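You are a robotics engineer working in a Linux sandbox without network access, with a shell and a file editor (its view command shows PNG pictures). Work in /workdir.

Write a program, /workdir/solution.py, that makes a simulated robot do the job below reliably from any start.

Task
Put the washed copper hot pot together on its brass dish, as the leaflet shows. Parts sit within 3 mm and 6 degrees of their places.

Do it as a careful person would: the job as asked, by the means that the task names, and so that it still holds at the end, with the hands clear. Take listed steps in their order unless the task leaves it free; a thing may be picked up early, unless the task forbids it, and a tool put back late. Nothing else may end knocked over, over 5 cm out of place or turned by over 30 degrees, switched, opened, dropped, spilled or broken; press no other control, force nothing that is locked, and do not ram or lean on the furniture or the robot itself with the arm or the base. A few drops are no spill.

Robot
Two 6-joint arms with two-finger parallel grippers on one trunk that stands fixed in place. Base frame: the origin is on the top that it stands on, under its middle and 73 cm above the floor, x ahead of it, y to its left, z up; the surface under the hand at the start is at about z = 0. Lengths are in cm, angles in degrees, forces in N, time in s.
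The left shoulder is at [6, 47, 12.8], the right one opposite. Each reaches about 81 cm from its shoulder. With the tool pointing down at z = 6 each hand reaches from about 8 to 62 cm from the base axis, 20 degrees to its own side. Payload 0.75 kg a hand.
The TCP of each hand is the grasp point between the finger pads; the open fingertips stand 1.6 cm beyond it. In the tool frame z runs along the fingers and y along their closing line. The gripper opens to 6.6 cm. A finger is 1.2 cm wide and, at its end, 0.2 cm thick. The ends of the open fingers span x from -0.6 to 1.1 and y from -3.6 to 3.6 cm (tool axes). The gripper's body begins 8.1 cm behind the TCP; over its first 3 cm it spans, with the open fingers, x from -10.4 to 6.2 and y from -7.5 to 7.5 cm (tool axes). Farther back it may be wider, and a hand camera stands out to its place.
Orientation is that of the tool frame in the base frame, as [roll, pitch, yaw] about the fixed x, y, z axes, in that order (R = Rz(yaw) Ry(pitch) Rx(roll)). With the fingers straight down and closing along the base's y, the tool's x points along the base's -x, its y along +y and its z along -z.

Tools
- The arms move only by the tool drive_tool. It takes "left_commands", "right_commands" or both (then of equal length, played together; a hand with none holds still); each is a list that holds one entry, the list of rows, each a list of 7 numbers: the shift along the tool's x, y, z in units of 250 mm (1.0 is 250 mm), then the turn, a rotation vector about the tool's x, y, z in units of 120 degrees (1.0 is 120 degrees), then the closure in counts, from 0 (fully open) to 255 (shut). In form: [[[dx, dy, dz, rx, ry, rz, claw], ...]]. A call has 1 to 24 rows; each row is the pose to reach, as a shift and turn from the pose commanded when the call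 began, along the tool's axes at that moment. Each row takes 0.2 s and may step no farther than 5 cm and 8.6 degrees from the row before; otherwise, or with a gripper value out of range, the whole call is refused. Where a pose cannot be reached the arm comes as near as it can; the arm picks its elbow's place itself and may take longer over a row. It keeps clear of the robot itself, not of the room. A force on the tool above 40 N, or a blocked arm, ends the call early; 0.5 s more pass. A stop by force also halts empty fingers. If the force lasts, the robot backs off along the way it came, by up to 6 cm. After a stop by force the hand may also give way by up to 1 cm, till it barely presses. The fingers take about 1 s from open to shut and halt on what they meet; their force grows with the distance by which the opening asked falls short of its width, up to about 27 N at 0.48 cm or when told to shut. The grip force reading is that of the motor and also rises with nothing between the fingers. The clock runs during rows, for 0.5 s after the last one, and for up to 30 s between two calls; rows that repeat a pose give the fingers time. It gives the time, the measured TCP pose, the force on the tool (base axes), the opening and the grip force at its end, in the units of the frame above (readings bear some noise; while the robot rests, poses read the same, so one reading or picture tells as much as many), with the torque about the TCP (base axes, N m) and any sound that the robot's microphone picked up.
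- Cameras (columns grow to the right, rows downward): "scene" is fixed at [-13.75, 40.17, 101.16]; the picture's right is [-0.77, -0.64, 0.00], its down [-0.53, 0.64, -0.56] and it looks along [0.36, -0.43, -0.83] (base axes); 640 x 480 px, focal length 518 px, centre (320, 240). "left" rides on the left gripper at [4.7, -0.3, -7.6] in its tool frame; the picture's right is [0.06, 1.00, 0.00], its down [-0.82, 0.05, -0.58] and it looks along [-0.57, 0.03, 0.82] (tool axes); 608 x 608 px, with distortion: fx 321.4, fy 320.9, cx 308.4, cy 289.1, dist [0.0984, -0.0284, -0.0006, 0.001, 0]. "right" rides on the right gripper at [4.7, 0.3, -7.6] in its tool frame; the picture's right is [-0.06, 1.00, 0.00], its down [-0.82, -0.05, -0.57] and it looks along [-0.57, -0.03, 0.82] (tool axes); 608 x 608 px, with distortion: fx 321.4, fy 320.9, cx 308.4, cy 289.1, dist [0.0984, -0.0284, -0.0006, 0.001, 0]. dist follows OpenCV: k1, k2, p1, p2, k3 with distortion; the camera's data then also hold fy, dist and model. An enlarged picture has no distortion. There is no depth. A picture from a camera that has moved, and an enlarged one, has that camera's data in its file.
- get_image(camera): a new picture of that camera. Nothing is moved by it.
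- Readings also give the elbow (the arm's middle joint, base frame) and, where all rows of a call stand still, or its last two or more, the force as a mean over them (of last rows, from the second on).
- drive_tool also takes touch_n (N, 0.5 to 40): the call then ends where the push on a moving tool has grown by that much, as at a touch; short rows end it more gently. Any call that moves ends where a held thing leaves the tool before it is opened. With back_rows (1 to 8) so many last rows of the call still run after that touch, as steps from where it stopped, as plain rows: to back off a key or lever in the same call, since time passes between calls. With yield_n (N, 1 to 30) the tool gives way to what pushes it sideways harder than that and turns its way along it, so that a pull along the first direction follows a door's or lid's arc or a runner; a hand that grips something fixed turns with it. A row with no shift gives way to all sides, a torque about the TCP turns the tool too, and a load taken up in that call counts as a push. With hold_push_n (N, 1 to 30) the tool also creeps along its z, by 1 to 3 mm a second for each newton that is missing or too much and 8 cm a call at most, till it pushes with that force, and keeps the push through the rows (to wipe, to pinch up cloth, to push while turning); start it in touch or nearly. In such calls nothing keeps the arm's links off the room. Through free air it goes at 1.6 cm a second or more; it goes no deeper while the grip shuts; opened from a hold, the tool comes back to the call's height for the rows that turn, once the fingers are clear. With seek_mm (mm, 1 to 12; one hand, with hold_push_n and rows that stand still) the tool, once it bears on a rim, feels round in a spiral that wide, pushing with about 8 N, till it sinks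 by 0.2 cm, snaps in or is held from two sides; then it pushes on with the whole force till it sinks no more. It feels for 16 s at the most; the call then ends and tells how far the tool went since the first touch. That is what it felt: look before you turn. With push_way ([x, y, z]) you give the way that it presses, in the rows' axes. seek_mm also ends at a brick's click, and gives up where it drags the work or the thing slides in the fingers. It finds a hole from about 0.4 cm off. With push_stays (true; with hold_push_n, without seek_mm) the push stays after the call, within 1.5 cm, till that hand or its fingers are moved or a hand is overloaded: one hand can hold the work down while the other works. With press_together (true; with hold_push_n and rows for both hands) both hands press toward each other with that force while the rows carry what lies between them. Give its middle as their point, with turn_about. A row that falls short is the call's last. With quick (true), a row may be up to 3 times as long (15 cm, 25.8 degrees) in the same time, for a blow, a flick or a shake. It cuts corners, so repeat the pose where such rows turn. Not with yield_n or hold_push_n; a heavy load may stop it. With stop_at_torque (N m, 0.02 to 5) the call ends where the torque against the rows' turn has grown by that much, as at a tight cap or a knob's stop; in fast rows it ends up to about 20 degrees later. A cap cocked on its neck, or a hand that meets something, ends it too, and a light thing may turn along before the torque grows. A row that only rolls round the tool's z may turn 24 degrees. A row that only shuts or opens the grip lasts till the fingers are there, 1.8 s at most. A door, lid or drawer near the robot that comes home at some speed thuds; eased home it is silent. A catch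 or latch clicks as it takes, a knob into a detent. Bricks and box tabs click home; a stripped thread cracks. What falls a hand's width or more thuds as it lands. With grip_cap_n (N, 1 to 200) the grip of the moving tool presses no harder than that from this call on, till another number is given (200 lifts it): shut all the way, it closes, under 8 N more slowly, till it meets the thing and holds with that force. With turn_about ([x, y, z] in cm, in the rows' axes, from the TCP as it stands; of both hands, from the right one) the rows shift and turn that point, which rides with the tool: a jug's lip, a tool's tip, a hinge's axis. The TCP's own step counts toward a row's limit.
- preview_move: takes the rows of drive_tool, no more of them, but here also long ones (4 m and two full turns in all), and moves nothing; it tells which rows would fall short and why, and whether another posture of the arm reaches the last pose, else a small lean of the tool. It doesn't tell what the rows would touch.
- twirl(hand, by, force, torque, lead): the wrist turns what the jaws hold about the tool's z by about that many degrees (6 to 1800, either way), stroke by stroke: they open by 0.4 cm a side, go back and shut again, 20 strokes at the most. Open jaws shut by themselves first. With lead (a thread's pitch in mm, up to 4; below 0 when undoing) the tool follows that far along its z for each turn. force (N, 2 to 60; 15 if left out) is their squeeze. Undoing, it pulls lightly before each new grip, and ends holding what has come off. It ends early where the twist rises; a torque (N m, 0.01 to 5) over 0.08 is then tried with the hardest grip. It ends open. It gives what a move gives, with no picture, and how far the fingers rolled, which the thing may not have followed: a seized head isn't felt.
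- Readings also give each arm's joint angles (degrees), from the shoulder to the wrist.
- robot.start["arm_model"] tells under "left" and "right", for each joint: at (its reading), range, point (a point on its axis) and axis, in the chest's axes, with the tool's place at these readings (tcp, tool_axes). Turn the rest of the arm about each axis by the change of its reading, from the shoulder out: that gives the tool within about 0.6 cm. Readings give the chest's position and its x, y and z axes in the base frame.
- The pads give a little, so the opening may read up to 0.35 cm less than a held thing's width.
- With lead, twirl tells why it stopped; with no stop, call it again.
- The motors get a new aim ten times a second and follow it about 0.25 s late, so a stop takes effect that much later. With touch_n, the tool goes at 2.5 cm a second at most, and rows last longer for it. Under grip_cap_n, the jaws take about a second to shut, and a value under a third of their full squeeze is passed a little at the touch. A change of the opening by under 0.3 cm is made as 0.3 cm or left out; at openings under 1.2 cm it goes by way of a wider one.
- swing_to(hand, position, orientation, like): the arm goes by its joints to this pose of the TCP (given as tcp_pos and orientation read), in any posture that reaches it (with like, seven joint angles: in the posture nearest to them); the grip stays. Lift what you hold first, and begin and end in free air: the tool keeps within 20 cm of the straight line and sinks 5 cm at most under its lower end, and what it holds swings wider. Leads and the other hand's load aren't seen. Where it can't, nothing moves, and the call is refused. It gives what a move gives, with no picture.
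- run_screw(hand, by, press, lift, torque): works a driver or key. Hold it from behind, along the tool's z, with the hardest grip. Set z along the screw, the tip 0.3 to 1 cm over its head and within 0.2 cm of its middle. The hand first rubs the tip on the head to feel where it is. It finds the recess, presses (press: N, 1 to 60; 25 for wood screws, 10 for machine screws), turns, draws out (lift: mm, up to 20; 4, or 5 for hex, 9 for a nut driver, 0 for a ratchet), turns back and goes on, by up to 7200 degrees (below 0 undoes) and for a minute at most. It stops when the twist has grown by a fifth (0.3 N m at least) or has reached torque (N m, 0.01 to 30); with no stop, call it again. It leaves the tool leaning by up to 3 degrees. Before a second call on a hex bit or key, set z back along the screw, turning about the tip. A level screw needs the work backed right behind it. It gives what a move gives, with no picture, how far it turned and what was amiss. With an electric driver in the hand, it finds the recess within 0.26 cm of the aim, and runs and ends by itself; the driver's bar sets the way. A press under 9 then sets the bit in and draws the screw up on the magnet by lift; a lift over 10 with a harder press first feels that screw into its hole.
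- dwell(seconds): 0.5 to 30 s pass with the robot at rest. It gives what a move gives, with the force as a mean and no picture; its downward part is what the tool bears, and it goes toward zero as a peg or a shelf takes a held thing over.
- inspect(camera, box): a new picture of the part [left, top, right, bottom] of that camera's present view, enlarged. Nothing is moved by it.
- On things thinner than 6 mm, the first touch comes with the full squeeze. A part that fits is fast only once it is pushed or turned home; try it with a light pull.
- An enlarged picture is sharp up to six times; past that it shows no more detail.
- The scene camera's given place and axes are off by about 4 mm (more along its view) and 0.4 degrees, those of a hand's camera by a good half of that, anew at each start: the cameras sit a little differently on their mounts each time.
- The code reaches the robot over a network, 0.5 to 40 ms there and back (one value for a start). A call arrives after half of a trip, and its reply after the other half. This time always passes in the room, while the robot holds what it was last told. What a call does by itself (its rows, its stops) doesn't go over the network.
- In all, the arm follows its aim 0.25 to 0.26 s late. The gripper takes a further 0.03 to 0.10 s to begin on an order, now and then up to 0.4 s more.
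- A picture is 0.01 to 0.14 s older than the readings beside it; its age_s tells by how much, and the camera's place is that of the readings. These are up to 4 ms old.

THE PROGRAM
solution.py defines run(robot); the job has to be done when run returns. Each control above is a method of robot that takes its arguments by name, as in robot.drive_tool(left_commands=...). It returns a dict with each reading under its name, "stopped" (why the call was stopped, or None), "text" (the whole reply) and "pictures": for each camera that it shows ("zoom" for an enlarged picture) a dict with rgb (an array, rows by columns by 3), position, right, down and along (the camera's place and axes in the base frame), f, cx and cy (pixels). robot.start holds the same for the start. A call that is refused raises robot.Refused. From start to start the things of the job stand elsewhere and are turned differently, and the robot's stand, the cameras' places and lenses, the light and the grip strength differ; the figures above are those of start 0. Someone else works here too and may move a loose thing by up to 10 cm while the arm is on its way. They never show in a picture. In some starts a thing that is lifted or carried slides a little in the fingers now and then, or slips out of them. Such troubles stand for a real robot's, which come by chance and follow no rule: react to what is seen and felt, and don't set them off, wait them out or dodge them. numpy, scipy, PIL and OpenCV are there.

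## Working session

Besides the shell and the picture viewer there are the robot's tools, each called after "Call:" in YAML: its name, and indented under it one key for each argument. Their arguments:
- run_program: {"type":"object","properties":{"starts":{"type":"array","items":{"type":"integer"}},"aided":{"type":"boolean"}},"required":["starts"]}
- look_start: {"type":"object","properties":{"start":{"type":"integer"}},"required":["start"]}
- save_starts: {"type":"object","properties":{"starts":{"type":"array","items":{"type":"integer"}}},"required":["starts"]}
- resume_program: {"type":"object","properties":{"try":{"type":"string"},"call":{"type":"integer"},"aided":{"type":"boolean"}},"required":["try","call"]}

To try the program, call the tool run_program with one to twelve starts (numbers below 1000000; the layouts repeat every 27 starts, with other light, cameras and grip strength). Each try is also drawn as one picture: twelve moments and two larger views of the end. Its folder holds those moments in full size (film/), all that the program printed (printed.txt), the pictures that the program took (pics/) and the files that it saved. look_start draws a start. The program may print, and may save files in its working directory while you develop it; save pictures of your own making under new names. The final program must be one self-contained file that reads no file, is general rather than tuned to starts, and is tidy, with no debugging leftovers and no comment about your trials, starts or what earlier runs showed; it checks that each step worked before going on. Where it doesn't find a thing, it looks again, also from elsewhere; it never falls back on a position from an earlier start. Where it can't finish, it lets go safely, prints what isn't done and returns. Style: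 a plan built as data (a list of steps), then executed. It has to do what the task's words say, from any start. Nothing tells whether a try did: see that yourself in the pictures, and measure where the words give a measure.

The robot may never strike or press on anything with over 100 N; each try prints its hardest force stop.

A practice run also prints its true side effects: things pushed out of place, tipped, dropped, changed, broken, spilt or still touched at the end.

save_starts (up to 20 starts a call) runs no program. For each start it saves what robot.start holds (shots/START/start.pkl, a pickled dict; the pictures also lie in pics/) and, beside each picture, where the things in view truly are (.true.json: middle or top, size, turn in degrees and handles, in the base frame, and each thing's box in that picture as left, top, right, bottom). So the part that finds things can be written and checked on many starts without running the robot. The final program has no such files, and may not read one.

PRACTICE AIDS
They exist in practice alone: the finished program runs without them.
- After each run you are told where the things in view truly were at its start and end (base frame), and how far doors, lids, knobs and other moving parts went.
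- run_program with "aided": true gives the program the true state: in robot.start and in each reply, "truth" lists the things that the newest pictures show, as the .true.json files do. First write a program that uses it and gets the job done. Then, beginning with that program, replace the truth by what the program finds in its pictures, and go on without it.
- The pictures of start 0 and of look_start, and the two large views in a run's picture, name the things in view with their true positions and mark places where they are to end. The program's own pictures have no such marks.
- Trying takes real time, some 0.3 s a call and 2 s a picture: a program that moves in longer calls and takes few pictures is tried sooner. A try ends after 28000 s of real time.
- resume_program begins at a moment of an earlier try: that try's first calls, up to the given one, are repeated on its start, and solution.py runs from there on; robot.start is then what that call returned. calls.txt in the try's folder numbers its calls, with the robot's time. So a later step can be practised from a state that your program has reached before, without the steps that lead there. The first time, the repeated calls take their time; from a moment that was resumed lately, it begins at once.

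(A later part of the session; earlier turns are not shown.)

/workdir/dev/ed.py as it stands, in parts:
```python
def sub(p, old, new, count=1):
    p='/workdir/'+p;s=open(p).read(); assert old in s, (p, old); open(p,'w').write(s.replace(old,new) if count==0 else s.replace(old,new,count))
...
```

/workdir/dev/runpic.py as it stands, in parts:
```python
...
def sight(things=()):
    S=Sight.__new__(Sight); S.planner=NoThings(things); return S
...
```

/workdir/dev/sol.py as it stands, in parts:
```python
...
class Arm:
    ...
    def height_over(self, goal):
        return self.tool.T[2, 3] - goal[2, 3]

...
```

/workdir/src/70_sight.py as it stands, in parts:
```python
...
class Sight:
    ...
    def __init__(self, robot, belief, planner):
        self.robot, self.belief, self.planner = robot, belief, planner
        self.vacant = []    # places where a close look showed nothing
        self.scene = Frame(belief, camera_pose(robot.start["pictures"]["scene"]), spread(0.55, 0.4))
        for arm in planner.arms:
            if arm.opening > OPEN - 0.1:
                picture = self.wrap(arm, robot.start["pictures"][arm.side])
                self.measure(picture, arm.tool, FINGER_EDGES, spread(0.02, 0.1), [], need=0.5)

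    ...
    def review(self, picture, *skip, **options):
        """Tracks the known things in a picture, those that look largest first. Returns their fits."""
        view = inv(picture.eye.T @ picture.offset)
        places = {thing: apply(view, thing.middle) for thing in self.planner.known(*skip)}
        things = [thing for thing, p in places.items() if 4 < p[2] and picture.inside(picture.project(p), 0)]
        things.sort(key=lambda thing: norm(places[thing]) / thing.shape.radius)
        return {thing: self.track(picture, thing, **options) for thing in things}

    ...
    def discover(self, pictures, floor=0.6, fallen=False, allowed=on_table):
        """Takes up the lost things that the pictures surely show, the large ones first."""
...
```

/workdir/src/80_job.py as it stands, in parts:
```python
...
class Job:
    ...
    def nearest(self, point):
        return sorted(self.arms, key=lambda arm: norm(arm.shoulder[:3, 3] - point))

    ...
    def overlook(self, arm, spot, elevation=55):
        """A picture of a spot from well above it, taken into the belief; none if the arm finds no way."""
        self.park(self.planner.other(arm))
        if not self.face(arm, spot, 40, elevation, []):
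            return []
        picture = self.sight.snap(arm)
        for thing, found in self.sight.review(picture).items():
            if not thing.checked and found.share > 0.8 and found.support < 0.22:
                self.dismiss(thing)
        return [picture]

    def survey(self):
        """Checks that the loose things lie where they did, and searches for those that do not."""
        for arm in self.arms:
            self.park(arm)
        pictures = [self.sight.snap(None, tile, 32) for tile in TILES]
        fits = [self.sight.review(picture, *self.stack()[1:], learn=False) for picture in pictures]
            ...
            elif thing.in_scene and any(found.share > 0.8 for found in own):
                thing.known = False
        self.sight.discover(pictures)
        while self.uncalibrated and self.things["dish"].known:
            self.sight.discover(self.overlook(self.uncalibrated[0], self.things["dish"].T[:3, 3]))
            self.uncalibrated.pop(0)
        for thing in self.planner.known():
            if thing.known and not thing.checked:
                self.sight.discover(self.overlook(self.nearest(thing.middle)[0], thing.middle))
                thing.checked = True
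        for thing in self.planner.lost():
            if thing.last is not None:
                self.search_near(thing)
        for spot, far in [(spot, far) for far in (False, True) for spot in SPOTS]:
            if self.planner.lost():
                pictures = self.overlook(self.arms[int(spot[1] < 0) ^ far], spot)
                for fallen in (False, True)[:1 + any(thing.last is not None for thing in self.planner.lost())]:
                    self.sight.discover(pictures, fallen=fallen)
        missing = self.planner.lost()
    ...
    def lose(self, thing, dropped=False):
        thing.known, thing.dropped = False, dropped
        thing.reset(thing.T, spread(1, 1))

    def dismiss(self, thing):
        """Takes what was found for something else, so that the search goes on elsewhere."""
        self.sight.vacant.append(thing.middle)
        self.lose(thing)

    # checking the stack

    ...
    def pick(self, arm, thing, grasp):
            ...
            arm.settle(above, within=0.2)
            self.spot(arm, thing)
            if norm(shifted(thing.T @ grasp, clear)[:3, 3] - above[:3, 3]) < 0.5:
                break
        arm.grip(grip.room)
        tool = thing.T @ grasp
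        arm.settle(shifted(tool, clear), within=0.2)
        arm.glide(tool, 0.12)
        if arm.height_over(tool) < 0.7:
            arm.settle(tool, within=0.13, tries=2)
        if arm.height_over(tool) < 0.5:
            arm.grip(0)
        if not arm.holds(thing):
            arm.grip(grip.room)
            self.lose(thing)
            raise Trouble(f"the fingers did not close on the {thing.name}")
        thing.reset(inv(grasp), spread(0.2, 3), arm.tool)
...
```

```bash
cd /workdir && echo == 417; grep "damper\|overlook\|TROUBLE\|SURVEY" runs/034_start417/log.txt | cut -c1-170 | head -70; grep "centred\|watch None" runs/034_start417/log.txt | tail -12 | cut -c1-170
```

```text
== 417
[0] SURVEY
[6]    match damper 0.6 False [(0.73, [16.0, -10.0, 1.0])]
[6]    match damper 0.6 False [(0.71, [16.0, -10.0, 1.0]), (0.49, [39.0, 9.0, 1.0])]
[6]    match damper 0.6 False [(0.56, [39.0, 9.0, 1.0])]
[6]    fit s damper OK  0.72/124/1.0 step [ 0.44  0.57 -1.13] [0.4 0.9 0.3] chi 0.9 sd 6.64
[6]  ADOPT damper scene [ 15.61 -10.17   2.62] tilt 21
[6]  overlook left [39.51  9.6   0.8 ] lost ['grate', 'pot']
[8]  overlook right [39.24 10.16  0.8 ] lost ['grate', 'pot']
[12]  overlook left [14.19 30.88  2.02] lost ['grate', 'pot']
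[16]    fit l damper BAD 0.18/95/1.0 step [-0.06 -0.02  0.06] [-0.2  0.1 -0.2] chi 0.2 sd 0.46
[16]    match damper 0.6 False [(0.38, [40.0, 10.0, 1.0])]
[16]  overlook right [16.29 -9.82  0.  ] lost ['grate', 'pot', 'damper']
[19]    match damper 0.6 False [(0.69, [17.0, -10.0, 1.0]), (0.45, [40.0, 9.0, 1.0]), (0.39, [35.0, 5.0, 1.0])]
[19]  overlook left [16.29 -9.82  0.  ] lost ['grate', 'pot', 'damper']
[23]    match damper 0.6 False [(0.59, [17.0, -10.0, 1.0])]
[23]  overlook left [30. 38.  0.] lost ['pot', 'damper']
[25]  overlook right [ 30. -38.   0.] lost ['pot', 'damper']
[28]  overlook left [22. 10.  0.] lost ['damper']
[31]    match damper 0.6 False [(0.46, [17.0, -10.0, 1.0]), (0.43, [40.0, 11.0, 1.0])]
[31]    match damper 0.6 True [(0.46, [17.0, -10.0, 1.0]), (0.47, [17.0, -10.0, 1.0]), (0.36, [16.0, -9.0, 3.0]), (0.53, [39.0, 11.0, 2.0])]
[31]  overlook right [ 22. -10.   0.] lost ['damper']
[34]    match damper 0.6 False [(0.66, [17.0, -10.0, 1.0]), (0.56, [40.0, 9.0, 1.0]), (0.36, [41.0, 7.0, 1.0]), (0.37, [40.0, 8.0, 1.0])]
[34]    match damper 0.6 True [(0.67, [17.0, -10.0, 1.0]), (0.67, [17.0, -10.0, 1.0]), (0.56, [40.0, 9.0, 1.0]), (0.64, [43.0, 12.0, 1.0])]
[34]  overlook left [42. 18.  0.] lost ['damper']
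[37]    match damper 0.6 False [(0.4, [40.0, 10.0, 1.0])]
[37]    match damper 0.6 True [(0.41, [40.0, 10.0, 3.0]), (0.41, [39.0, 11.0, 2.0]), (0.45, [39.0, 11.0, 3.0]), (0.43, [39.0, 12.0, 3.0])]
[37]  overlook right [ 42. -18.   0.] lost ['damper']
[40]    match damper 0.6 True [(0.63, [47.0, 7.0, 3.0]), (0.46, [46.0, 5.0, 3.0]), (0.39, [47.0, 5.0, 3.0]), (0.46, [46.0, 4.0, 3.0])]
[40]  overlook left [14. 28.  0.] lost ['damper']
[43]    match damper 0.6 False [(0.38, [40.0, 10.0, 1.0]), (0.41, [17.0, -8.0, 1.0])]
[43]    match damper 0.6 True [(0.38, [40.0, 10.0, 1.0]), (0.37, [39.0, 11.0, 3.0]), (0.47, [45.0, 4.0, 1.0])]
[43]  overlook right [ 14. -28.   0.] lost ['damper']
[46]    match damper 0.6 False [(0.6, [17.0, -10.0, 1.0]), (0.44, [41.0, 7.0, 1.0]), (0.4, [45.0, 6.0, 1.0])]
[46]    match damper 0.6 True [(0.59, [17.0, -10.0, 1.0]), (0.59, [17.0, -10.0, 1.0])]
[46]  overlook left [42. 52.  0.] lost ['damper']
[49]  overlook right [ 42. -52.   0.] lost ['damper']
[52]  overlook right [ 18. -62.   0.] lost ['damper']
[54]  overlook left [18. 62.  0.] lost ['damper']
[57]  overlook right [30. 38.  0.] lost ['damper']
[58]  overlook left [ 30. -38.   0.] lost ['damper']
[58]  overlook right [22. 10.  0.] lost ['damper']
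[61]    match damper 0.6 False [(0.51, [40.0, 9.0, 1.0])]
[61]    match damper 0.6 True [(0.52, [40.0, 9.0, 3.0]), (0.53, [39.0, 9.0, 2.0]), (0.48, [40.0, 9.0, 3.0]), (0.58, [39.0, 8.0, 2.0]), (0.45, [42.0, 7.0, 3.0])]
[61]  overlook left [ 22. -10.   0.] lost ['damper']
[66]    match damper 0.6 False [(0.6, [17.0, -10.0, 1.0])]
[66]    match damper 0.6 True [(0.58, [17.0, -10.0, 1.0]), (0.61, [17.0, -10.0, 1.0])]
[66]  overlook right [42. 18.  0.] lost ['damper']
[71]    match damper 0.6 False [(0.7, [40.0, 9.0, 1.0]), (0.38, [42.0, 8.0, 1.0])]
[71]    match damper 0.6 True [(0.7, [40.0, 9.0, 1.0]), (0.71, [40.0, 9.0, 1.0]), (0.62, [40.0, 9.0, 3.0]), (0.67, [39.0, 9.0, 2.0]), (0.39, [43.0, 8.0, 3.0]), (0.37, [38
[71]  overlook left [ 42. -18.   0.] lost ['damper']
[76]  overlook right [14. 28.  0.] lost ['damper']
[81]  overlook left [ 14. -28.   0.] lost ['damper']
[86]  overlook right [42. 52.  0.] lost ['damper']
[88]  overlook left [ 42. -52.   0.] lost ['damper']
[88]  overlook left [ 18. -62.   0.] lost ['damper']
[88]  overlook right [18. 62.  0.] lost ['damper']
[88] TROUBLE in survey not found: damper
[88] SURVEY
[92]    match damper 0.6 False [(0.73, [17.0, -10.0, 1.0])]
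[92]    match damper 0.6 False [(0.71, [17.0, -10.0, 1.0]), (0.54, [40.0, 9.0, 1.0])]
[92]    fit s damper OK  0.73/124/1.0 step [ 0.49  0.57 -1.09] [ 0.3 -1.8  0.6] chi 0.9 sd 6.59
[92]  ADOPT damper scene [16.55 -9.89  2.38] tilt 20
[92]  overlook left [21.53 15.94  2.09] lost ['grate']
[94]    fit l damper OK  0.33/83/0.8 step [ 0.02 -0.01 -0.22] [0.6 0.5 0.5] chi 0.7 sd 0.41
[94]  overlook left [15.02 30.3   2.13] lost ['grate']
[96]    fit l damper BAD 0.30/96/1.0 step [ 0.03 -0.07 -0.16] [ 0.9 -0.3  0.5] chi 0.9 sd 0.32
[96]  overlook left [42.31 47.6   2.14] lost ['grate']
[98]  overlook right [ 22.58 -31.95   0.  ] lost ['grate']
[131] SURVEY
[138]    fit s damper OK  0.74/123/1.0 step [ 0.4   0.43 -0.88] [-0.1 -0.3 -0. ] chi 0.8 sd 0.83
[378]   centred [-0.11 -0.01]
[383]   watch None rel [-0.05  0.   -0.06] tilt 0.2 yaw 0.1 sd [0.03 0.04 0.04] misfit [0.05 0.09] []
[411]   watch None rel [ 0.09 -0.05  4.74] tilt 1.4 yaw 105.2 sd [0.05 0.07 0.05] misfit [0.11 4.8 ] []
[421]   watch None rel [0.07 0.03 2.75] tilt 0.3 yaw 105.4 sd [0.04 0.07 0.04] misfit [0.08 2.76] []
[425]   watch None rel [-0.04  0.07  0.05] tilt 0.8 yaw 105.1 sd [0.04 0.06 0.04] misfit [0.08 0.08] []
[425]   centred [-0.04  0.06]
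[429]   watch None rel [-0.    0.07 -0.05] tilt 0.3 yaw 105.1 sd [0.04 0.06 0.04] misfit [0.07 0.06] []
[455]   watch None rel [-0.14  0.15  3.74] tilt 2.8 yaw 15.1 sd [0.05 0.05 0.04] misfit [0.21 3.86] []
[461]   watch None rel [-0.03  0.02  1.26] tilt 0.4 yaw 15.1 sd [0.03 0.04 0.03] misfit [0.04 1.28] []
[464]   watch None rel [ 0.03 -0.04  0.02] tilt 0.6 yaw 15.2 sd [0.03 0.03 0.03] misfit [0.05 0.05] []
[464]   centred [ 0.01 -0.01]
[469]   watch None rel [-0.04 -0.05 -0.04] tilt 0.4 yaw 15.2 sd [0.03 0.03 0.03] misfit [0.07 0.06] []
```

```bash
cd /workdir && cat > dev/pickoff.py <<'EOF'
import re,glob,collections,numpy as np
S=collections.defaultdict(list)
for d in sorted(glob.glob('runs/0[23]*_start*')):
    if int(d[5:8])<26: continue
    try: lines=open(d+'/log.txt').read().split('\n')
    except: continue
    part=None
    for i,l in enumerate(lines):
        m=re.match(r'\[(\d+)\] PICK (\w+)',l)
        if m: part=m[2]
        m=re.match(r'\[(\d+)\]   glide off \[(.*?)\]',l)
        if m and part:
            z=float(m[2].split()[2]); S[part].append((z,d[5:],m[1],lines[i+1][:70])); part=None
        if 'TROUBLE' in l: part=None
for k,v in S.items():
    v.sort(reverse=True); print(k,len(v),np.percentile([x[0] for x in v],[0,5,50,95,100]))
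    for x in v[:4]:
        if x[0]>.45: print('    ',x)
EOF
python3 dev/pickoff.py
```

```text
pan 70 [-0.16  -0.07   0.08   0.541  0.81 ]
     (0.81, '034_start413', '31', '[31]   grip 6.6 -> 6.59')
     (0.78, '034_start418', '48', '[48]   grip 6.6 -> 6.6')
     (0.55, '034_start421', '29', '[30]   settle 1 calls, off [ 0.05 -0.05 -0.03] 0.4 sag [ 0.   -1.37 -0')
     (0.55, '032_start345', '20', '[21]   settle 1 calls, off [ 0.04 -0.09 -0.29] 0.2 sag [ 0.15 -1.34 -0')
grate 61 [-0.36 -0.1   0.05  0.31  0.61]
     (0.61, '032_start307', '91', '[93]   settle 2 calls, off [ 0.04  0.02 -0.04] 0.2 sag [-0.07 -0.59  0')
pedestal 60 [-0.17   -0.111   0.095   0.3945  0.5   ]
     (0.5, '032_start289', '108', '[110]   settle 2 calls, off [0.02 0.15 0.06] 0.1 sag [-0.16 -0.38 -0.1')
     (0.48, '033_start402', '115', '[116]   settle 1 calls, off [ 0.03 -0.1  -0.08] 0.2 sag [-0.07 -1.23 -')
     (0.48, '032_start342', '122', '[124]   settle 2 calls, off [ 0.22 -0.04 -0.02] 0.3 sag [ 0.04 -1.2   ')
pot 79 [-0.21  -0.091  0.08   0.353  0.65 ]
     (0.65, '031_start282', '219', '[220]   settle 1 calls, off [ 0.08 -0.05  0.23] 0.4 sag [-0.06 -0.3  -')
     (0.55, '031_start304', '176', '[177]   settle 1 calls, off [ 0.09 -0.05  0.16] 0.2 sag [ 0.05 -0.49  ')
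     (0.48, '034_start417', '245', '[247]   settle 2 calls, off [ 0.    0.05 -0.02] 0.1 sag [-0.   -0.6   ')
lid 126 [-0.23   -0.0875  0.07    0.365   0.71  ]
     (0.71, '026_start236', '277', '[277]   grip 3.4 -> 3.4')
     (0.68, '032_start345', '196', '[198]   settle 2 calls, off [0.06 0.03 0.03] 0.1 sag [-0.03 -1.3   0.6')
     (0.65, '033_start403', '233', '[234]   settle 1 calls, off [0.08 0.08 0.32] 0.6 sag [-0.05 -1.6   0.7')
     (0.58, '032_start342', '247', '[248]   settle 1 calls, off [0.09 0.02 0.24] 0.2 sag [ 0.03 -1.3   0.2')
pipe 58 [-0.21   -0.08    0.035   0.2275  0.54  ]
     (0.54, '032_start360', '328', '[329]   settle 1 calls, off [0.06 0.02 0.2 ] 0.3 sag [-0.02 -0.84  0.2')
damper 56 [-0.14   -0.09    0.02    0.1475  0.31  ]
```

```bash
cd /workdir && python3 - <<'EOF'
import sys; sys.path.insert(0,'dev')
from ed import *
sub('src/80_job.py','if arm.height_over(tool) < 0.7:','if arm.height_over(tool) < 0.95:')
sub('src/80_job.py','''        for thing, found in self.sight.review(picture).items():
            if not thing.checked and found.share > 0.8 and found.support < 0.22:
                self.dismiss(thing)
        return [picture]
''','''        self.sight.review(picture)
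        return [picture]

    def confirm(self, thing):
        """Looks from close by at a part that only the scene camera has shown."""
        pictures = self.overlook(self.nearest(thing.middle)[0], thing.middle)
        if pictures and not thing.checked:
            self.lose(thing)
        self.sight.discover(pictures)
''')
sub('src/80_job.py','''                self.sight.discover(self.overlook(self.nearest(thing.middle)[0], thing.middle))
                thing.checked = True
''','''                self.confirm(thing)
''')
sub('src/80_job.py','''    def dismiss(self, thing):
        """Takes what was found for something else, so that the search goes on elsewhere."""
        self.sight.vacant.append(thing.middle)
        self.lose(thing)

''','')
sub('src/80_job.py','''                self.dismiss(thing)
''','''                self.sight.vacant.append(thing.middle)
                self.lose(thing)
''')
sub('src/70_sight.py','# places where a close look showed nothing','# places where a match proved false')
EOF
python3 dev/build.py && python3 -c "import solution"
```

```text
(no output)
```

Call:
run_program:
  starts: [422,423,424,425,426,427,428,429,430,431,432,444]

```text
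start 422: the program ran to its end; ended at 771 s after 383 calls; force stops 0; side effects: none; picture: runs/035_start422/film.png
truly, at the start (base frame, cm): brass dish middle [38.4, -2.5, 1.7], turned 121.0 degrees; ash pan middle [15.2, 11.7, 1.3], turned -123.0 degrees; charcoal grate middle [18.2, -14.8, 1.6], turned 175.0 degrees; copper pedestal middle [48.8, 20.6, 3.8], turned -68.0 degrees; copper pot middle [43.1, -28.0, 5.8], turned 96.0 degrees; half lid middle [47.8, 43.8, 2.3], turned 90.0 degrees; half lid middle [26.7, 41.5, 2.3], turned 12.0 degrees; chimney pipe middle [23.4, -35.5, 4.1], turned -56.0 degrees; damper middle [26.3, -43.5, 2.1], turned -179.0 degrees; white prep board middle [35.3, 3.5, 0.4], turned -90.0 degrees; hot pot leaflet middle [67.5, 0.4, 13.3], turned -90.0 degrees
truly, at the end (base frame, cm): brass dish middle [38.4, -2.5, 1.7], turned 121.0 degrees; copper pedestal middle [38.5, -2.5, 4.4], turned -106.0 degrees; copper pot middle [38.5, -2.4, 11.6], turned 117.0 degrees; half lid middle [42.3, -0.4, 13.3], turned -63.0 degrees; half lid middle [34.5, -4.4, 13.3], turned 117.0 degrees; chimney pipe middle [38.3, -2.4, 17.7], turned 57.0 degrees; damper middle [38.2, -2.5, 21.8], turned -19.0 degrees
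Setback: the damper is not where it was.
The hot pot stands assembled on its dish.
calls 383 pics 143 wall 646 cpu 58 clock 770.7

start 423: the program ran to its end; ended at 940 s after 440 calls; force stops 0; side effects: none; picture: runs/035_start423/film.png
truly, at the start (base frame, cm): brass dish middle [40.8, -9.9, 1.7], turned -4.0 degrees; ash pan middle [19.0, 3.5, 2.1], turned -77.0 degrees; charcoal grate middle [20.3, -40.4, 1.6], turned -91.0 degrees; copper pedestal middle [35.4, 8.2, 3.8], turned -136.0 degrees; copper pot middle [41.6, -35.0, 5.8], turned -93.0 degrees; half lid middle [39.9, 30.5, 2.3], turned 161.0 degrees; half lid middle [19.2, 22.2, 2.3], turned -64.0 degrees; chimney pipe middle [20.5, -8.9, 4.1], turned 59.0 degrees; damper middle [16.6, -22.0, 2.2], turned 121.0 degrees; white prep board middle [34.6, -10.2, 0.4], turned -89.0 degrees; hot pot leaflet middle [64.4, -16.3, 13.3], turned -90.0 degrees
truly, at the end (base frame, cm): brass dish middle [40.8, -9.9, 1.7], turned -4.0 degrees; ash pan middle [40.9, -9.8, 2.7], turned -111.0 degrees; copper pedestal middle [40.9, -9.8, 4.4], turned 174.0 degrees; copper pot middle [40.9, -9.7, 11.6], turned 25.0 degrees; half lid middle [38.9, -5.8, 13.3], turned 25.0 degrees; half lid middle [42.7, -13.7, 13.3], turned -155.0 degrees; chimney pipe middle [40.8, -9.8, 17.7], turned 41.0 degrees; damper middle [40.7, -9.8, 21.8], turned -31.0 degrees
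The hot pot stands assembled on its dish.
calls 440 pics 147 wall 699 cpu 67 clock 940.4

start 424: the program ran to its end; ended at 817 s after 406 calls; force stops 0; side effects: none; picture: runs/035_start424/film.png
truly, at the start (base frame, cm): brass dish middle [29.1, 12.4, 1.7], turned 2.0 degrees; ash pan middle [22.8, -4.8, 2.1], turned -99.0 degrees; charcoal grate middle [20.6, -18.7, 1.6], turned -30.0 degrees; copper pedestal middle [47.5, 15.7, 3.8], turned 78.0 degrees; copper pot middle [40.7, -35.4, 5.8], turned -88.0 degrees; half lid middle [46.3, 30.6, 2.3], turned -38.0 degrees; half lid middle [18.3, 33.0, 2.3], turned -24.0 degrees; chimney pipe middle [27.0, -30.0, 4.1], turned -69.0 degrees; damper middle [25.8, -43.4, 2.4], turned 56.0 degrees; white prep board middle [35.5, -1.3, 0.4], turned -90.0 degrees; hot pot leaflet middle [66.9, -2.6, 13.3], turned -89.0 degrees
truly, at the end (base frame, cm): brass dish middle [29.1, 12.4, 1.7], turned 2.0 degrees; copper pedestal middle [29.2, 12.3, 4.4], turned 68.0 degrees; copper pot middle [29.3, 12.3, 11.6], turned 20.0 degrees; half lid middle [30.7, 8.2, 13.3], turned -160.0 degrees; half lid middle [27.7, 16.4, 13.3], turned 20.0 degrees; chimney pipe middle [29.1, 12.3, 17.7], turned -140.0 degrees; damper middle [29.1, 12.2, 21.8], turned 18.0 degrees
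The hot pot stands assembled on its dish.
calls 406 pics 150 wall 687 cpu 65 clock 817.0

start 425: the program ran to its end; ended at 874 s after 425 calls; force stops 0; side effects: none; picture: runs/035_start425/film.png
truly, at the start (base frame, cm): brass dish middle [42.6, -7.3, 1.7], turned -161.0 degrees; ash pan middle [19.7, 4.9, 2.1], turned 153.0 degrees; charcoal grate middle [26.5, -37.6, 1.6], turned 28.0 degrees; copper pedestal middle [47.5, 12.5, 3.8], turned 6.0 degrees; copper pot middle [42.5, -33.1, 5.8], turned -80.0 degrees; half lid middle [44.6, 29.0, 2.3], turned 105.0 degrees; half lid middle [17.2, 27.1, 2.1], turned 80.0 degrees; chimney pipe middle [15.3, -15.3, 3.3], turned 4.0 degrees; damper middle [4.4, -14.7, 1.6], turned 124.0 degrees; white prep board middle [36.3, -2.1, 0.4], turned -90.0 degrees
truly, at the end (base frame, cm): brass dish middle [42.7, -7.3, 1.7], turned -161.0 degrees; copper pedestal middle [42.7, -7.2, 4.4], turned 13.0 degrees; copper pot middle [42.6, -7.2, 11.6], turned -160.0 degrees; half lid middle [41.0, -3.1, 13.3], turned 20.0 degrees; half lid middle [44.2, -11.3, 13.3], turned -160.0 degrees; chimney pipe middle [42.6, -7.1, 17.7], turned 78.0 degrees; damper middle [42.5, -7.1, 21.8], turned -6.0 degrees
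Setback: the pot left the fingers.
Setback: the lid 2 left the fingers.
The hot pot stands assembled on its dish.
calls 425 pics 144 wall 678 cpu 62 clock 873.5

start 426: the program ran to its end; ended at 755 s after 375 calls; force stops 0; side effects: none; picture: runs/035_start426/film.png
truly, at the start (base frame, cm): brass dish middle [30.2, -10.6, 1.7], turned 170.0 degrees; ash pan middle [19.9, 10.1, 2.1], turned -89.0 degrees; charcoal grate middle [8.8, -26.4, 0.8], turned 57.0 degrees; copper pedestal middle [47.7, -3.4, 3.8], turned -17.0 degrees; copper pot middle [42.3, -42.2, 5.8], turned -76.0 degrees; half lid middle [43.2, 13.5, 2.3], turned -155.0 degrees; half lid middle [19.1, 25.0, 2.3], turned 172.0 degrees; chimney pipe middle [24.8, -54.7, 4.1], turned -76.0 degrees; damper middle [16.9, -37.3, 2.1], turned 90.0 degrees; white prep board middle [35.3, -12.0, 0.4], turned -89.0 degrees
truly, at the end (base frame, cm): brass dish middle [30.2, -10.6, 1.7], turned 170.0 degrees; ash pan middle [30.2, -10.6, 2.7], turned -173.0 degrees; copper pedestal middle [30.3, -10.5, 4.4], turned -8.0 degrees; copper pot middle [30.2, -10.5, 11.6], turned 34.0 degrees; half lid middle [32.7, -14.2, 13.3], turned -145.0 degrees; half lid middle [27.7, -6.9, 13.3], turned 33.0 degrees; chimney pipe middle [30.2, -10.5, 17.7], turned 3.0 degrees; damper middle [30.2, -10.4, 21.8], turned -58.0 degrees; white prep board middle [35.3, -12.0, 0.4], turned -89.0 degrees
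The hot pot stands assembled on its dish.
calls 375 pics 139 wall 614 cpu 63 clock 754.9

start 427: the program ran to its end; ended at 748 s after 375 calls; force stops 0; side effects: none; picture: runs/035_start427/film.png
truly, at the start (base frame, cm): brass dish middle [39.2, -5.0, 1.7], turned 11.0 degrees; ash pan middle [21.9, -11.5, 2.1], turned -107.0 degrees; charcoal grate middle [19.4, 9.3, 1.6], turned 97.0 degrees; copper pedestal middle [34.2, 11.9, 3.8], turned 112.0 degrees; copper pot middle [41.6, -24.9, 5.8], turned 1.0 degrees; half lid middle [47.2, 31.3, 2.3], turned -21.0 degrees; half lid middle [17.7, 32.2, 2.3], turned -135.0 degrees; chimney pipe middle [21.3, -44.4, 4.1], turned 84.0 degrees; damper middle [13.3, -29.3, 1.6], turned -112.0 degrees; white prep board middle [35.5, -1.9, 0.4], turned -89.0 degrees; hot pot leaflet middle [65.8, -2.1, 13.3], turned -89.0 degrees
truly, at the end (base frame, cm): brass dish middle [39.2, -5.0, 1.7], turned 11.0 degrees; copper pot middle [39.3, -4.8, 11.6], turned -41.0 degrees; half lid middle [42.1, -1.4, 13.3], turned -41.0 degrees; half lid middle [36.4, -8.1, 13.3], turned 139.0 degrees; chimney pipe middle [39.2, -4.7, 17.7], turned -92.0 degrees; damper middle [39.2, -4.7, 21.8], turned -31.0 degrees
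The hot pot stands assembled on its dish.
calls 375 pics 144 wall 626 cpu 50 clock 748.3

start 428: the program ran to its end; ended at 843 s after 418 calls; force stops 0; side effects: none; picture: runs/035_start428/film.png
truly, at the start (base frame, cm): brass dish middle [44.8, 3.6, 1.7], turned -88.0 degrees; ash pan middle [19.2, 29.9, 2.1], turned -62.0 degrees; charcoal grate middle [24.9, 13.4, 1.6], turned 145.0 degrees; copper pedestal middle [30.2, 0.8, 3.8], turned -170.0 degrees; copper pot middle [41.0, -23.5, 5.8], turned 95.0 degrees; half lid middle [48.7, 47.2, 2.3], turned -53.0 degrees; half lid middle [26.1, 45.5, 2.3], turned -1.0 degrees; chimney pipe middle [12.8, -24.3, 3.3], turned 100.0 degrees; damper middle [19.4, -34.6, 2.4], turned -134.0 degrees; white prep board middle [36.0, 6.2, 0.4], turned -90.0 degrees; hot pot leaflet middle [66.3, 9.3, 13.3], turned -90.0 degrees
truly, at the end (base frame, cm): brass dish middle [44.9, 3.6, 1.7], turned -88.0 degrees; copper pedestal middle [44.9, 3.5, 4.4], turned -169.0 degrees; copper pot middle [44.8, 3.4, 11.6], turned 108.0 degrees; half lid middle [49.1, 4.7, 13.3], turned -72.0 degrees; half lid middle [40.6, 2.1, 13.3], turned 109.0 degrees; chimney pipe middle [44.7, 3.5, 17.7], turned 163.0 degrees; damper middle [44.6, 3.5, 21.8], turned -23.0 degrees
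The hot pot stands assembled on its dish.
calls 418 pics 143 wall 693 cpu 52 clock 842.5

start 429: the program ran to its end; ended at 752 s after 375 calls; force stops 0; side effects: none; picture: runs/035_start429/film.png
truly, at the start (base frame, cm): brass dish middle [40.0, -7.2, 1.7], turned 100.0 degrees; ash pan middle [9.3, 2.3, 1.3], turned 17.0 degrees; charcoal grate middle [25.2, -39.9, 1.6], turned 105.0 degrees; copper pedestal middle [30.8, 9.8, 3.8], turned 9.0 degrees; copper pot middle [42.9, -31.1, 5.8], turned 84.0 degrees; half lid middle [41.3, 35.2, 2.3], turned 40.0 degrees; half lid middle [18.2, 26.5, 2.3], turned 32.0 degrees; chimney pipe middle [19.6, -46.0, 4.1], turned -114.0 degrees; damper middle [17.9, -10.9, 2.4], turned -102.0 degrees
truly, at the end (base frame, cm): brass dish middle [40.1, -7.2, 1.7], turned 100.0 degrees; ash pan middle [40.1, -7.1, 2.7], turned 36.0 degrees; copper pedestal middle [40.1, -7.1, 4.4], turned -44.0 degrees; copper pot middle [40.0, -7.0, 11.6], turned 110.0 degrees; half lid middle [35.9, -8.5, 13.3], turned 110.0 degrees; half lid middle [44.1, -5.6, 13.3], turned -70.0 degrees; chimney pipe middle [39.9, -7.0, 17.7], turned 146.0 degrees; damper middle [39.9, -7.0, 21.8], turned -36.0 degrees
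Setback: the lid 1 is not where it was.
The hot pot stands assembled on its dish.
calls 375 pics 136 wall 610 cpu 55 clock 751.6

start 430: the program ran to its end; ended at 808 s after 394 calls; force stops 0; side effects: none; picture: runs/035_start430/film.png
truly, at the start (base frame, cm): brass dish middle [32.1, -12.5, 1.7], turned 176.0 degrees; ash pan middle [17.1, -2.8, 1.9], turned 109.0 degrees; charcoal grate middle [8.3, -11.1, 0.8], turned -20.0 degrees; copper pedestal middle [47.8, 0.3, 3.8], turned -160.0 degrees; copper pot middle [40.6, -40.8, 5.8], turned 71.0 degrees; half lid middle [45.2, 30.5, 2.3], turned 44.0 degrees; half lid middle [19.9, 24.5, 2.3], turned 11.0 degrees; chimney pipe middle [19.0, -56.8, 3.8], turned -93.0 degrees; damper middle [16.4, -32.7, 2.0], turned 47.0 degrees
truly, at the end (base frame, cm): brass dish middle [32.1, -12.5, 1.7], turned 176.0 degrees; copper pedestal middle [32.2, -12.4, 4.4], turned 140.0 degrees; copper pot middle [32.1, -12.4, 11.6], turned 107.0 degrees; half lid middle [36.3, -11.0, 13.3], turned -73.0 degrees; half lid middle [27.9, -13.7, 13.3], turned 107.0 degrees; chimney pipe middle [32.0, -12.3, 17.7], turned 8.0 degrees; damper middle [32.0, -12.3, 21.8], turned -103.0 degrees
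The hot pot stands assembled on its dish.
calls 394 pics 141 wall 654 cpu 65 clock 807.5

start 431: the program ran to its end; ended at 794 s after 389 calls; force stops 0; side effects: none; picture: runs/035_start431/film.png
truly, at the start (base frame, cm): brass dish middle [37.7, -9.7, 1.7], turned 56.0 degrees; ash pan middle [8.1, -12.8, 1.3], turned 115.0 degrees; charcoal grate middle [17.1, -10.2, 1.4], turned -54.0 degrees; copper pedestal middle [35.6, 8.3, 3.8], turned -1.0 degrees; copper pot middle [40.0, -36.5, 5.8], turned -90.0 degrees; half lid middle [50.9, 22.4, 2.3], turned -65.0 degrees; half lid middle [27.8, 27.1, 2.3], turned -136.0 degrees; chimney pipe middle [25.5, -37.2, 4.1], turned 5.0 degrees; damper middle [24.4, -27.9, 2.4], turned -134.0 degrees; white prep board middle [35.5, -11.0, 0.4], turned -90.0 degrees; hot pot leaflet middle [66.4, -9.7, 13.3], turned -89.0 degrees
truly, at the end (base frame, cm): brass dish middle [37.7, -9.7, 1.7], turned 56.0 degrees; ash pan middle [37.8, -9.6, 2.7], turned 73.0 degrees; copper pedestal middle [37.8, -9.6, 4.4], turned -64.0 degrees; copper pot middle [37.9, -9.6, 11.6], turned -5.0 degrees; half lid middle [37.5, -14.1, 13.3], turned 176.0 degrees; half lid middle [38.2, -5.2, 13.3], turned -5.0 degrees; chimney pipe middle [37.8, -9.6, 17.7], turned 30.0 degrees; damper middle [37.8, -9.5, 21.8], turned -49.0 degrees
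The hot pot stands assembled on its dish.
calls 389 pics 137 wall 633 cpu 53 clock 794.1

start 432: the program ran to its end; ended at 743 s after 377 calls; force stops 0; side effects: none; picture: runs/035_start432/film.png
truly, at the start (base frame, cm): brass dish middle [43.1, -15.3, 1.7], turned -90.0 degrees; ash pan middle [19.3, -2.8, 2.1], turned -56.0 degrees; charcoal grate middle [23.1, -29.6, 1.6], turned -54.0 degrees; copper pedestal middle [39.0, 0.8, 3.8], turned -48.0 degrees; copper pot middle [36.6, -50.9, 5.8], turned 1.0 degrees; half lid middle [49.8, 22.4, 2.3], turned 83.0 degrees; half lid middle [19.3, 22.4, 2.3], turned -163.0 degrees; chimney pipe middle [25.6, -18.6, 4.1], turned 153.0 degrees; damper middle [15.8, -62.5, 1.6], turned 100.0 degrees; white prep board middle [35.5, -14.2, 0.4], turned -89.0 degrees; hot pot leaflet middle [67.0, -29.2, 13.3], turned -89.0 degrees
truly, at the end (base frame, cm): brass dish middle [43.1, -15.2, 1.7], turned -90.0 degrees; copper pedestal middle [43.1, -15.3, 4.4], turned -56.0 degrees; copper pot middle [43.0, -15.3, 11.6], turned 8.0 degrees; half lid middle [42.3, -10.9, 13.3], turned 8.0 degrees; half lid middle [43.6, -19.7, 13.3], turned -172.0 degrees; chimney pipe middle [43.0, -15.3, 17.7], turned 144.0 degrees; damper middle [43.0, -15.2, 21.8], turned -57.0 degrees; white prep board middle [35.5, -14.2, 0.4], turned -89.0 degrees
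Setback: the pan left the fingers.
The hot pot stands assembled on its dish.
calls 377 pics 135 wall 615 cpu 52 clock 743.1

start 444: the program ran to its end; ended at 873 s after 427 calls; force stops 0; side effects: none; picture: runs/035_start444/film.png
truly, at the start (base frame, cm): brass dish middle [40.3, 9.9, 1.7], turned 156.0 degrees; ash pan middle [21.3, 16.0, 2.1], turned -153.0 degrees; charcoal grate middle [22.5, -31.9, 1.6], turned -44.0 degrees; copper pedestal middle [39.2, 27.2, 3.8], turned 1.0 degrees; copper pot middle [38.9, -28.3, 5.8], turned -90.0 degrees; half lid middle [42.1, 47.8, 2.3], turned -49.0 degrees; half lid middle [14.6, 30.5, 2.0], turned 95.0 degrees; chimney pipe middle [19.9, -18.3, 4.1], turned 88.0 degrees; damper middle [16.5, -9.7, 2.1], turned -114.0 degrees; white prep board middle [35.0, 6.7, 0.4], turned -89.0 degrees; hot pot leaflet middle [65.8, 3.9, 13.3], turned -91.0 degrees
truly, at the end (base frame, cm): brass dish middle [40.3, 9.9, 1.7], turned 156.0 degrees; copper pedestal middle [40.4, 9.8, 4.4], turned -14.0 degrees; copper pot middle [40.3, 9.8, 11.6], turned -90.0 degrees; half lid middle [35.9, 9.8, 13.3], turned 90.0 degrees; half lid middle [44.7, 9.8, 13.3], turned -90.0 degrees; chimney pipe middle [40.3, 9.8, 17.7], turned 115.0 degrees; damper middle [40.3, 9.8, 21.8], turned -56.0 degrees
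Setback: the pan is not where it was.
The hot pot stands assembled on its dish.
calls 427 pics 154 wall 712 cpu 60 clock 872.9
```

```bash
cd /workdir && ls shots/0/pics; head -c 700 shots/0/pics/*scene*.true.json; echo; for s in 427 428 429 425; do echo == $s; grep "PLACE\|watch None\|centred\|glide off\|release" runs/035_start$s/log.txt | awk '/PLACE/{p=$3} p=="pedestal"||p=="pot"||p=="pipe"||p=="damper"' | grep -B3 -A2 "centred" | cut -c1-130; done
```

```text
000_left.json
000_left.png
000_left.true.json
000_right.json
000_right.png
000_right.true.json
000_scene.json
000_scene.png
000_scene.true.json
{"time_s": 0.0, "things": [{"name": "brass dish", "centre": [43.1, -15.2, 1.7], "size": [16.6, 16.6, 1.8], "yaw": -90.0, "tilt": 0, "foot_top_z": [0.8, 2.6], "box": [252, 178, 320, 235]}, {"name": "ash pan", "centre": [19.3, -2.8, 2.1], "size": [5.2, 5.2, 2.6], "yaw": -56.0, "tilt": 0, "foot_top_z": [0.8, 3.4], "box": [318, 281, 342, 307]}, {"name": "charcoal grate", "centre": [23.2, -29.6, 1.6], "size": [5.6, 5.6, 1.6], "yaw": -54.0, "tilt": 0, "foot_top_z": [0.8, 2.4], "box": [375, 200, 398, 221]}, {"name": "copper pedestal", "centre": [39.0, 0.8, 3.8], "size": [8.2, 8.2, 6.0], "yaw": -48.0, "tilt": 0, "foot_top_z": [0.8, 6.8], "box": [231, 229, 271, 275]}, {"name": "copper pot", "centre":
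== 427
[133]   watch None rel [ 0.03 -0.12  0.02] tilt 0.4 yaw -60.0 sd [0.03 0.03 0.03] misfit [0.12 0.04] []
[134]   glide off [ 0.12 -0.14  0.06] lag-sag [-0.1  -0.18  0.33  0.32  0.16 -0.35]
[136]   watch None rel [ 0.02 -0.11 -0.01] tilt 0.3 yaw -60.3 sd [0.03 0.03 0.03] misfit [0.11 0.03] []
[136]   centred [ 0.02 -0.1 ]
[136]   release
[141]   watch None rel [-0.01 -0.12 -0.01] tilt 0.2 yaw -60.3 sd [0.03 0.03 0.03] misfit [0.12 0.02] []
--
[196]   watch None rel [ 0.   -0.06  0.05] tilt 0.2 yaw 14.6 sd [0.04 0.07 0.04] misfit [0.06 0.09] []
[197]   glide off [-0.01 -0.13  0.18] lag-sag [-0.06  0.2   0.08  0.45 -0.43 -0.32]
[199]   watch None rel [-0.05 -0.01  0.04] tilt 0.3 yaw 14.6 sd [0.04 0.07 0.04] misfit [0.05 0.1 ] []
[199]   centred [-0.   -0.07]
[199]   release
[203]   watch None rel [-0.06 -0.01 -0.01] tilt 0.2 yaw 14.6 sd [0.05 0.07 0.04] misfit [0.06 0.04] []
--
[325]   watch None rel [ 0.11 -0.03 -0.02] tilt 0.4 yaw -134.9 sd [0.04 0.04 0.04] misfit [0.11 0.04] []
[326]   glide off [-0.01 -0.1   0.18] lag-sag [ 0.05  0.36 -0.27  0.02  0.13  0.2 ]
[328]   watch None rel [-0.04 -0.04  0.1 ] tilt 0.3 yaw -134.8 sd [0.04 0.04 0.04] misfit [0.06 0.11] []
[328]   centred [-0.03 -0.03]
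[328]   release
[332]   watch None rel [-0.04 -0.04 -0.03] tilt 0.4 yaw -134.8 sd [0.04 0.04 0.04] misfit [0.06 0.04] []
--
[365]   watch None rel [0.06 0.08 0.03] tilt 0.4 yaw -105.1 sd [0.03 0.03 0.03] misfit [0.1  0.04] []
[366]   glide off [-0.06  0.01  0.3 ] lag-sag [-0.08  0.24  0.12  0.04 -0.06 -0.06]
[368]   watch None rel [ 0.01 -0.07  0.18] tilt 0.2 yaw -105.0 sd [0.03 0.03 0.03] misfit [0.07 0.19] []
[368]   centred [-0.07  0.02]
[368]   release
[373]   watch None rel [-0.02 -0.01 -0.01] tilt 0.5 yaw -105.0 sd [0.03 0.03 0.03] misfit [0.03 0.03] []
== 428
[145]   glide off [ 0.08 -0.11  0.56] lag-sag [ 0.02  0.52  0.02 -0.04  0.24 -0.12]
[146]   glide off [ 0.14 -0.11  0.74] lag-sag [-0.08  0.56  0.29  0.14 -0.09 -0.12]
[148]   watch None rel [ 0.01 -0.08  0.05] tilt 0.8 yaw -0.1 sd [0.03 0.03 0.03] misfit [0.08 0.11] []
[148]   centred [ 0.01 -0.08]
[148]   release
[153]   watch None rel [-0.02 -0.05  0.  ] tilt 0.4 yaw -0.1 sd [0.03 0.03 0.03] misfit [0.05 0.03] []
--
[216]   watch None rel [ 0.09 -0.05  0.05] tilt 0.8 yaw -75.0 sd [0.04 0.07 0.04] misfit [0.1  0.19] []
[217]   glide off [ 0.03 -0.01  0.42] lag-sag [-0.01  0.28  0.22  0.   -0.14 -0.01]
[219]   watch None rel [0.07 0.01 0.3 ] tilt 0.4 yaw -74.9 sd [0.04 0.07 0.04] misfit [0.07 0.36] []
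[219]   centred [ 0.05 -0.05]
[219]   release
[223]   watch None rel [ 0.1  -0.02 -0.01] tilt 0.1 yaw -74.9 sd [0.04 0.07 0.04] misfit [0.1  0.02] []
--
[368]   watch None rel [-0.08  0.16  0.33] tilt 0.2 yaw 134.8 sd [0.04 0.06 0.03] misfit [0.18 0.34] []
[369]   glide off [-0.01 -0.09  0.18] lag-sag [ 0.02  0.23 -0.07  0.06 -0.1  -0.19]
[371]   watch None rel [-0.02 -0.05  0.07] tilt 0.1 yaw 134.9 sd [0.04 0.06 0.03] misfit [0.06 0.08] []
[371]   centred [-0.03 -0.09]
[371]   release
[375]   watch None rel [-0.04 -0.04 -0.02] tilt 0.4 yaw 134.9 sd [0.05 0.09 0.05] misfit [0.06 0.04] []
--
[407]   watch None rel [ 0.05 -0.02  1.38] tilt 0.5 yaw 44.7 sd [0.03 0.04 0.03] misfit [0.06 1.4 ] []
[408]   glide off [-0.15  0.12  0.25] lag-sag [-0.22  0.27 -0.19  0.26  0.39 -0.3 ]
[410]   watch None rel [ 0.01  0.07 -0.04] tilt 0.2 yaw 45.4 sd [0.03 0.04 0.03] misfit [0.07 0.05] []
[410]   centred [-0.08 -0.02]
[410]   release
[415]   watch None rel [-0.02  0.04 -0.06] tilt 0.4 yaw 45.4 sd [0.04 0.07 0.05] misfit [0.04 0.08] []
== 429
[125]   watch None rel [-0.02 -0.02  0.92] tilt 0.7 yaw -60.2 sd [0.03 0.03 0.03] misfit [0.03 0.97] []
[126]   glide off [0.08 0.05 0.28] lag-sag [ 0.02  0.2   0.22 -0.07 -0.15  0.37]
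[128]   watch None rel [0.08 0.02 0.02] tilt 0.2 yaw -59.6 sd [0.03 0.04 0.03] misfit [0.08 0.03] []
[128]   centred [0.08 0.03]
[128]   release
[133]   watch None rel [0.07 0.01 0.01] tilt 0.1 yaw -59.6 sd [0.03 0.03 0.03] misfit [0.07 0.01] []
--
[167]   watch None rel [-0.06  0.03  0.01] tilt 0.1 yaw 164.4 sd [0.04 0.07 0.04] misfit [0.06 0.04] []
[168]   glide off [0.15 0.08 0.11] lag-sag [ 0.08  0.08 -0.06 -0.04  0.58 -0.38]
[170]   watch None rel [-0.02 -0.09  0.01] tilt 0.1 yaw 164.3 sd [0.04 0.07 0.04] misfit [0.1  0.04] []
[170]   centred [ 0.01 -0.  ]
[170]   release
[174]   watch None rel [-0.02 -0.1   0.  ] tilt 0.3 yaw 164.3 sd [0.04 0.07 0.04] misfit [0.1  0.05] []
--
[326]   watch None rel [-0.13 -0.04 -0.02] tilt 0.1 yaw 149.9 sd [0.04 0.03 0.04] misfit [0.14 0.02] []
[327]   glide off [ 0.09 -0.08  0.21] lag-sag [ 0.14  0.22  0.01 -0.04  0.07  0.14]
[329]   watch None rel [-0.06  0.11  0.15] tilt 0.4 yaw 149.9 sd [0.04 0.03 0.03] misfit [0.13 0.16] []
[329]   centred [-0.05 -0.05]
[329]   release
[333]   watch None rel [ 0.06  0.15 -0.01] tilt 1.1 yaw 149.9 sd [0.05 0.04 0.04] misfit [0.16 0.06] []
--
[364]   watch None rel [-0.03  0.02  1.06] tilt 0.6 yaw 164.7 sd [0.03 0.03 0.03] misfit [0.04 1.09] []
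[365]   glide off [0.03 0.08 0.24] lag-sag [-0.06  0.1   0.23  0.06  0.09  0.13]
[367]   watch None rel [-0.04 -0.01 -0.  ] tilt 1.0 yaw 165.3 sd [0.03 0.03 0.03] misfit [0.04 0.04] []
[367]   centred [-0.06  0.09]
[367]   release
[372]   watch None rel [-0.02 -0.02 -0.02] tilt 0.6 yaw 165.3 sd [0.03 0.03 0.03] misfit [0.02 0.04] []
== 425
[133]   watch None rel [0.   0.06 0.97] tilt 0.3 yaw 0.1 sd [0.03 0.03 0.03] misfit [0.06 1.  ] []
[134]   glide off [ 0.05 -0.12  0.2 ] lag-sag [-0.03 -0.24  0.78  0.14 -0.46  0.39]
[136]   watch None rel [ 0.06 -0.09 -0.01] tilt 0.2 yaw 0.1 sd [0.03 0.03 0.03] misfit [0.11 0.02] []
[136]   centred [ 0.07 -0.08]
[136]   release
[141]   watch None rel [ 0.06 -0.09 -0.  ] tilt 0.4 yaw 0.1 sd [0.03 0.03 0.03] misfit [0.11 0.03] []
--
[196]   watch None rel [0.03 0.09 0.96] tilt 0.2 yaw -165.4 sd [0.04 0.08 0.05] misfit [0.09 1.  ] []
[197]   glide off [-0.11  0.08  0.25] lag-sag [-0.15  0.39 -0.26  0.03  0.3  -0.26]
[199]   watch None rel [-0.1   0.06  0.  ] tilt 0.2 yaw -165.4 sd [0.04 0.08 0.05] misfit [0.12 0.05] []
[199]   centred [-0.04 -0.02]
[199]   release
[203]   watch None rel [-0.1   0.04  0.01] tilt 0.3 yaw -165.4 sd [0.04 0.07 0.04] misfit [0.11 0.06] []
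--
[371]   watch None rel [-0.08  0.    3.09] tilt 0.5 yaw -135.0 sd [0.05 0.07 0.04] misfit [0.08 3.11] []
[373]   glide off [ 0.08 -0.02  0.26] lag-sag [0.07 0.2  0.08 0.01 0.11 0.14]
[375]   watch None rel [-0.12 -0.01  0.01] tilt 0.6 yaw -134.9 sd [0.03 0.04 0.03] misfit [0.12 0.04] []
[375]   centred [0.1  0.07]
[375]   release
[379]   watch None rel [-0.11 -0.07 -0.03] tilt 0.6 yaw -134.9 sd [0.04 0.05 0.04] misfit [0.13 0.05] []
--
[415]   watch None rel [ 0.11 -0.01 -0.01] tilt 0.4 yaw 165.1 sd [0.03 0.03 0.03] misfit [0.11 0.03] []
[416]   glide off [-0.1   0.13  0.25] lag-sag [-0.28  0.12  0.21  0.32 -0.01 -0.48]
[418]   watch None rel [-0.03  0.08  0.13] tilt 0.3 yaw 164.8 sd [0.03 0.03 0.03] misfit [0.09 0.14] []
[418]   centred [0.01 0.14]
[418]   release
[423]   watch None rel [-0.    0.06 -0.03] tilt 0.5 yaw 164.7 sd [0.03 0.03 0.03] misfit [0.06 0.05] []
```

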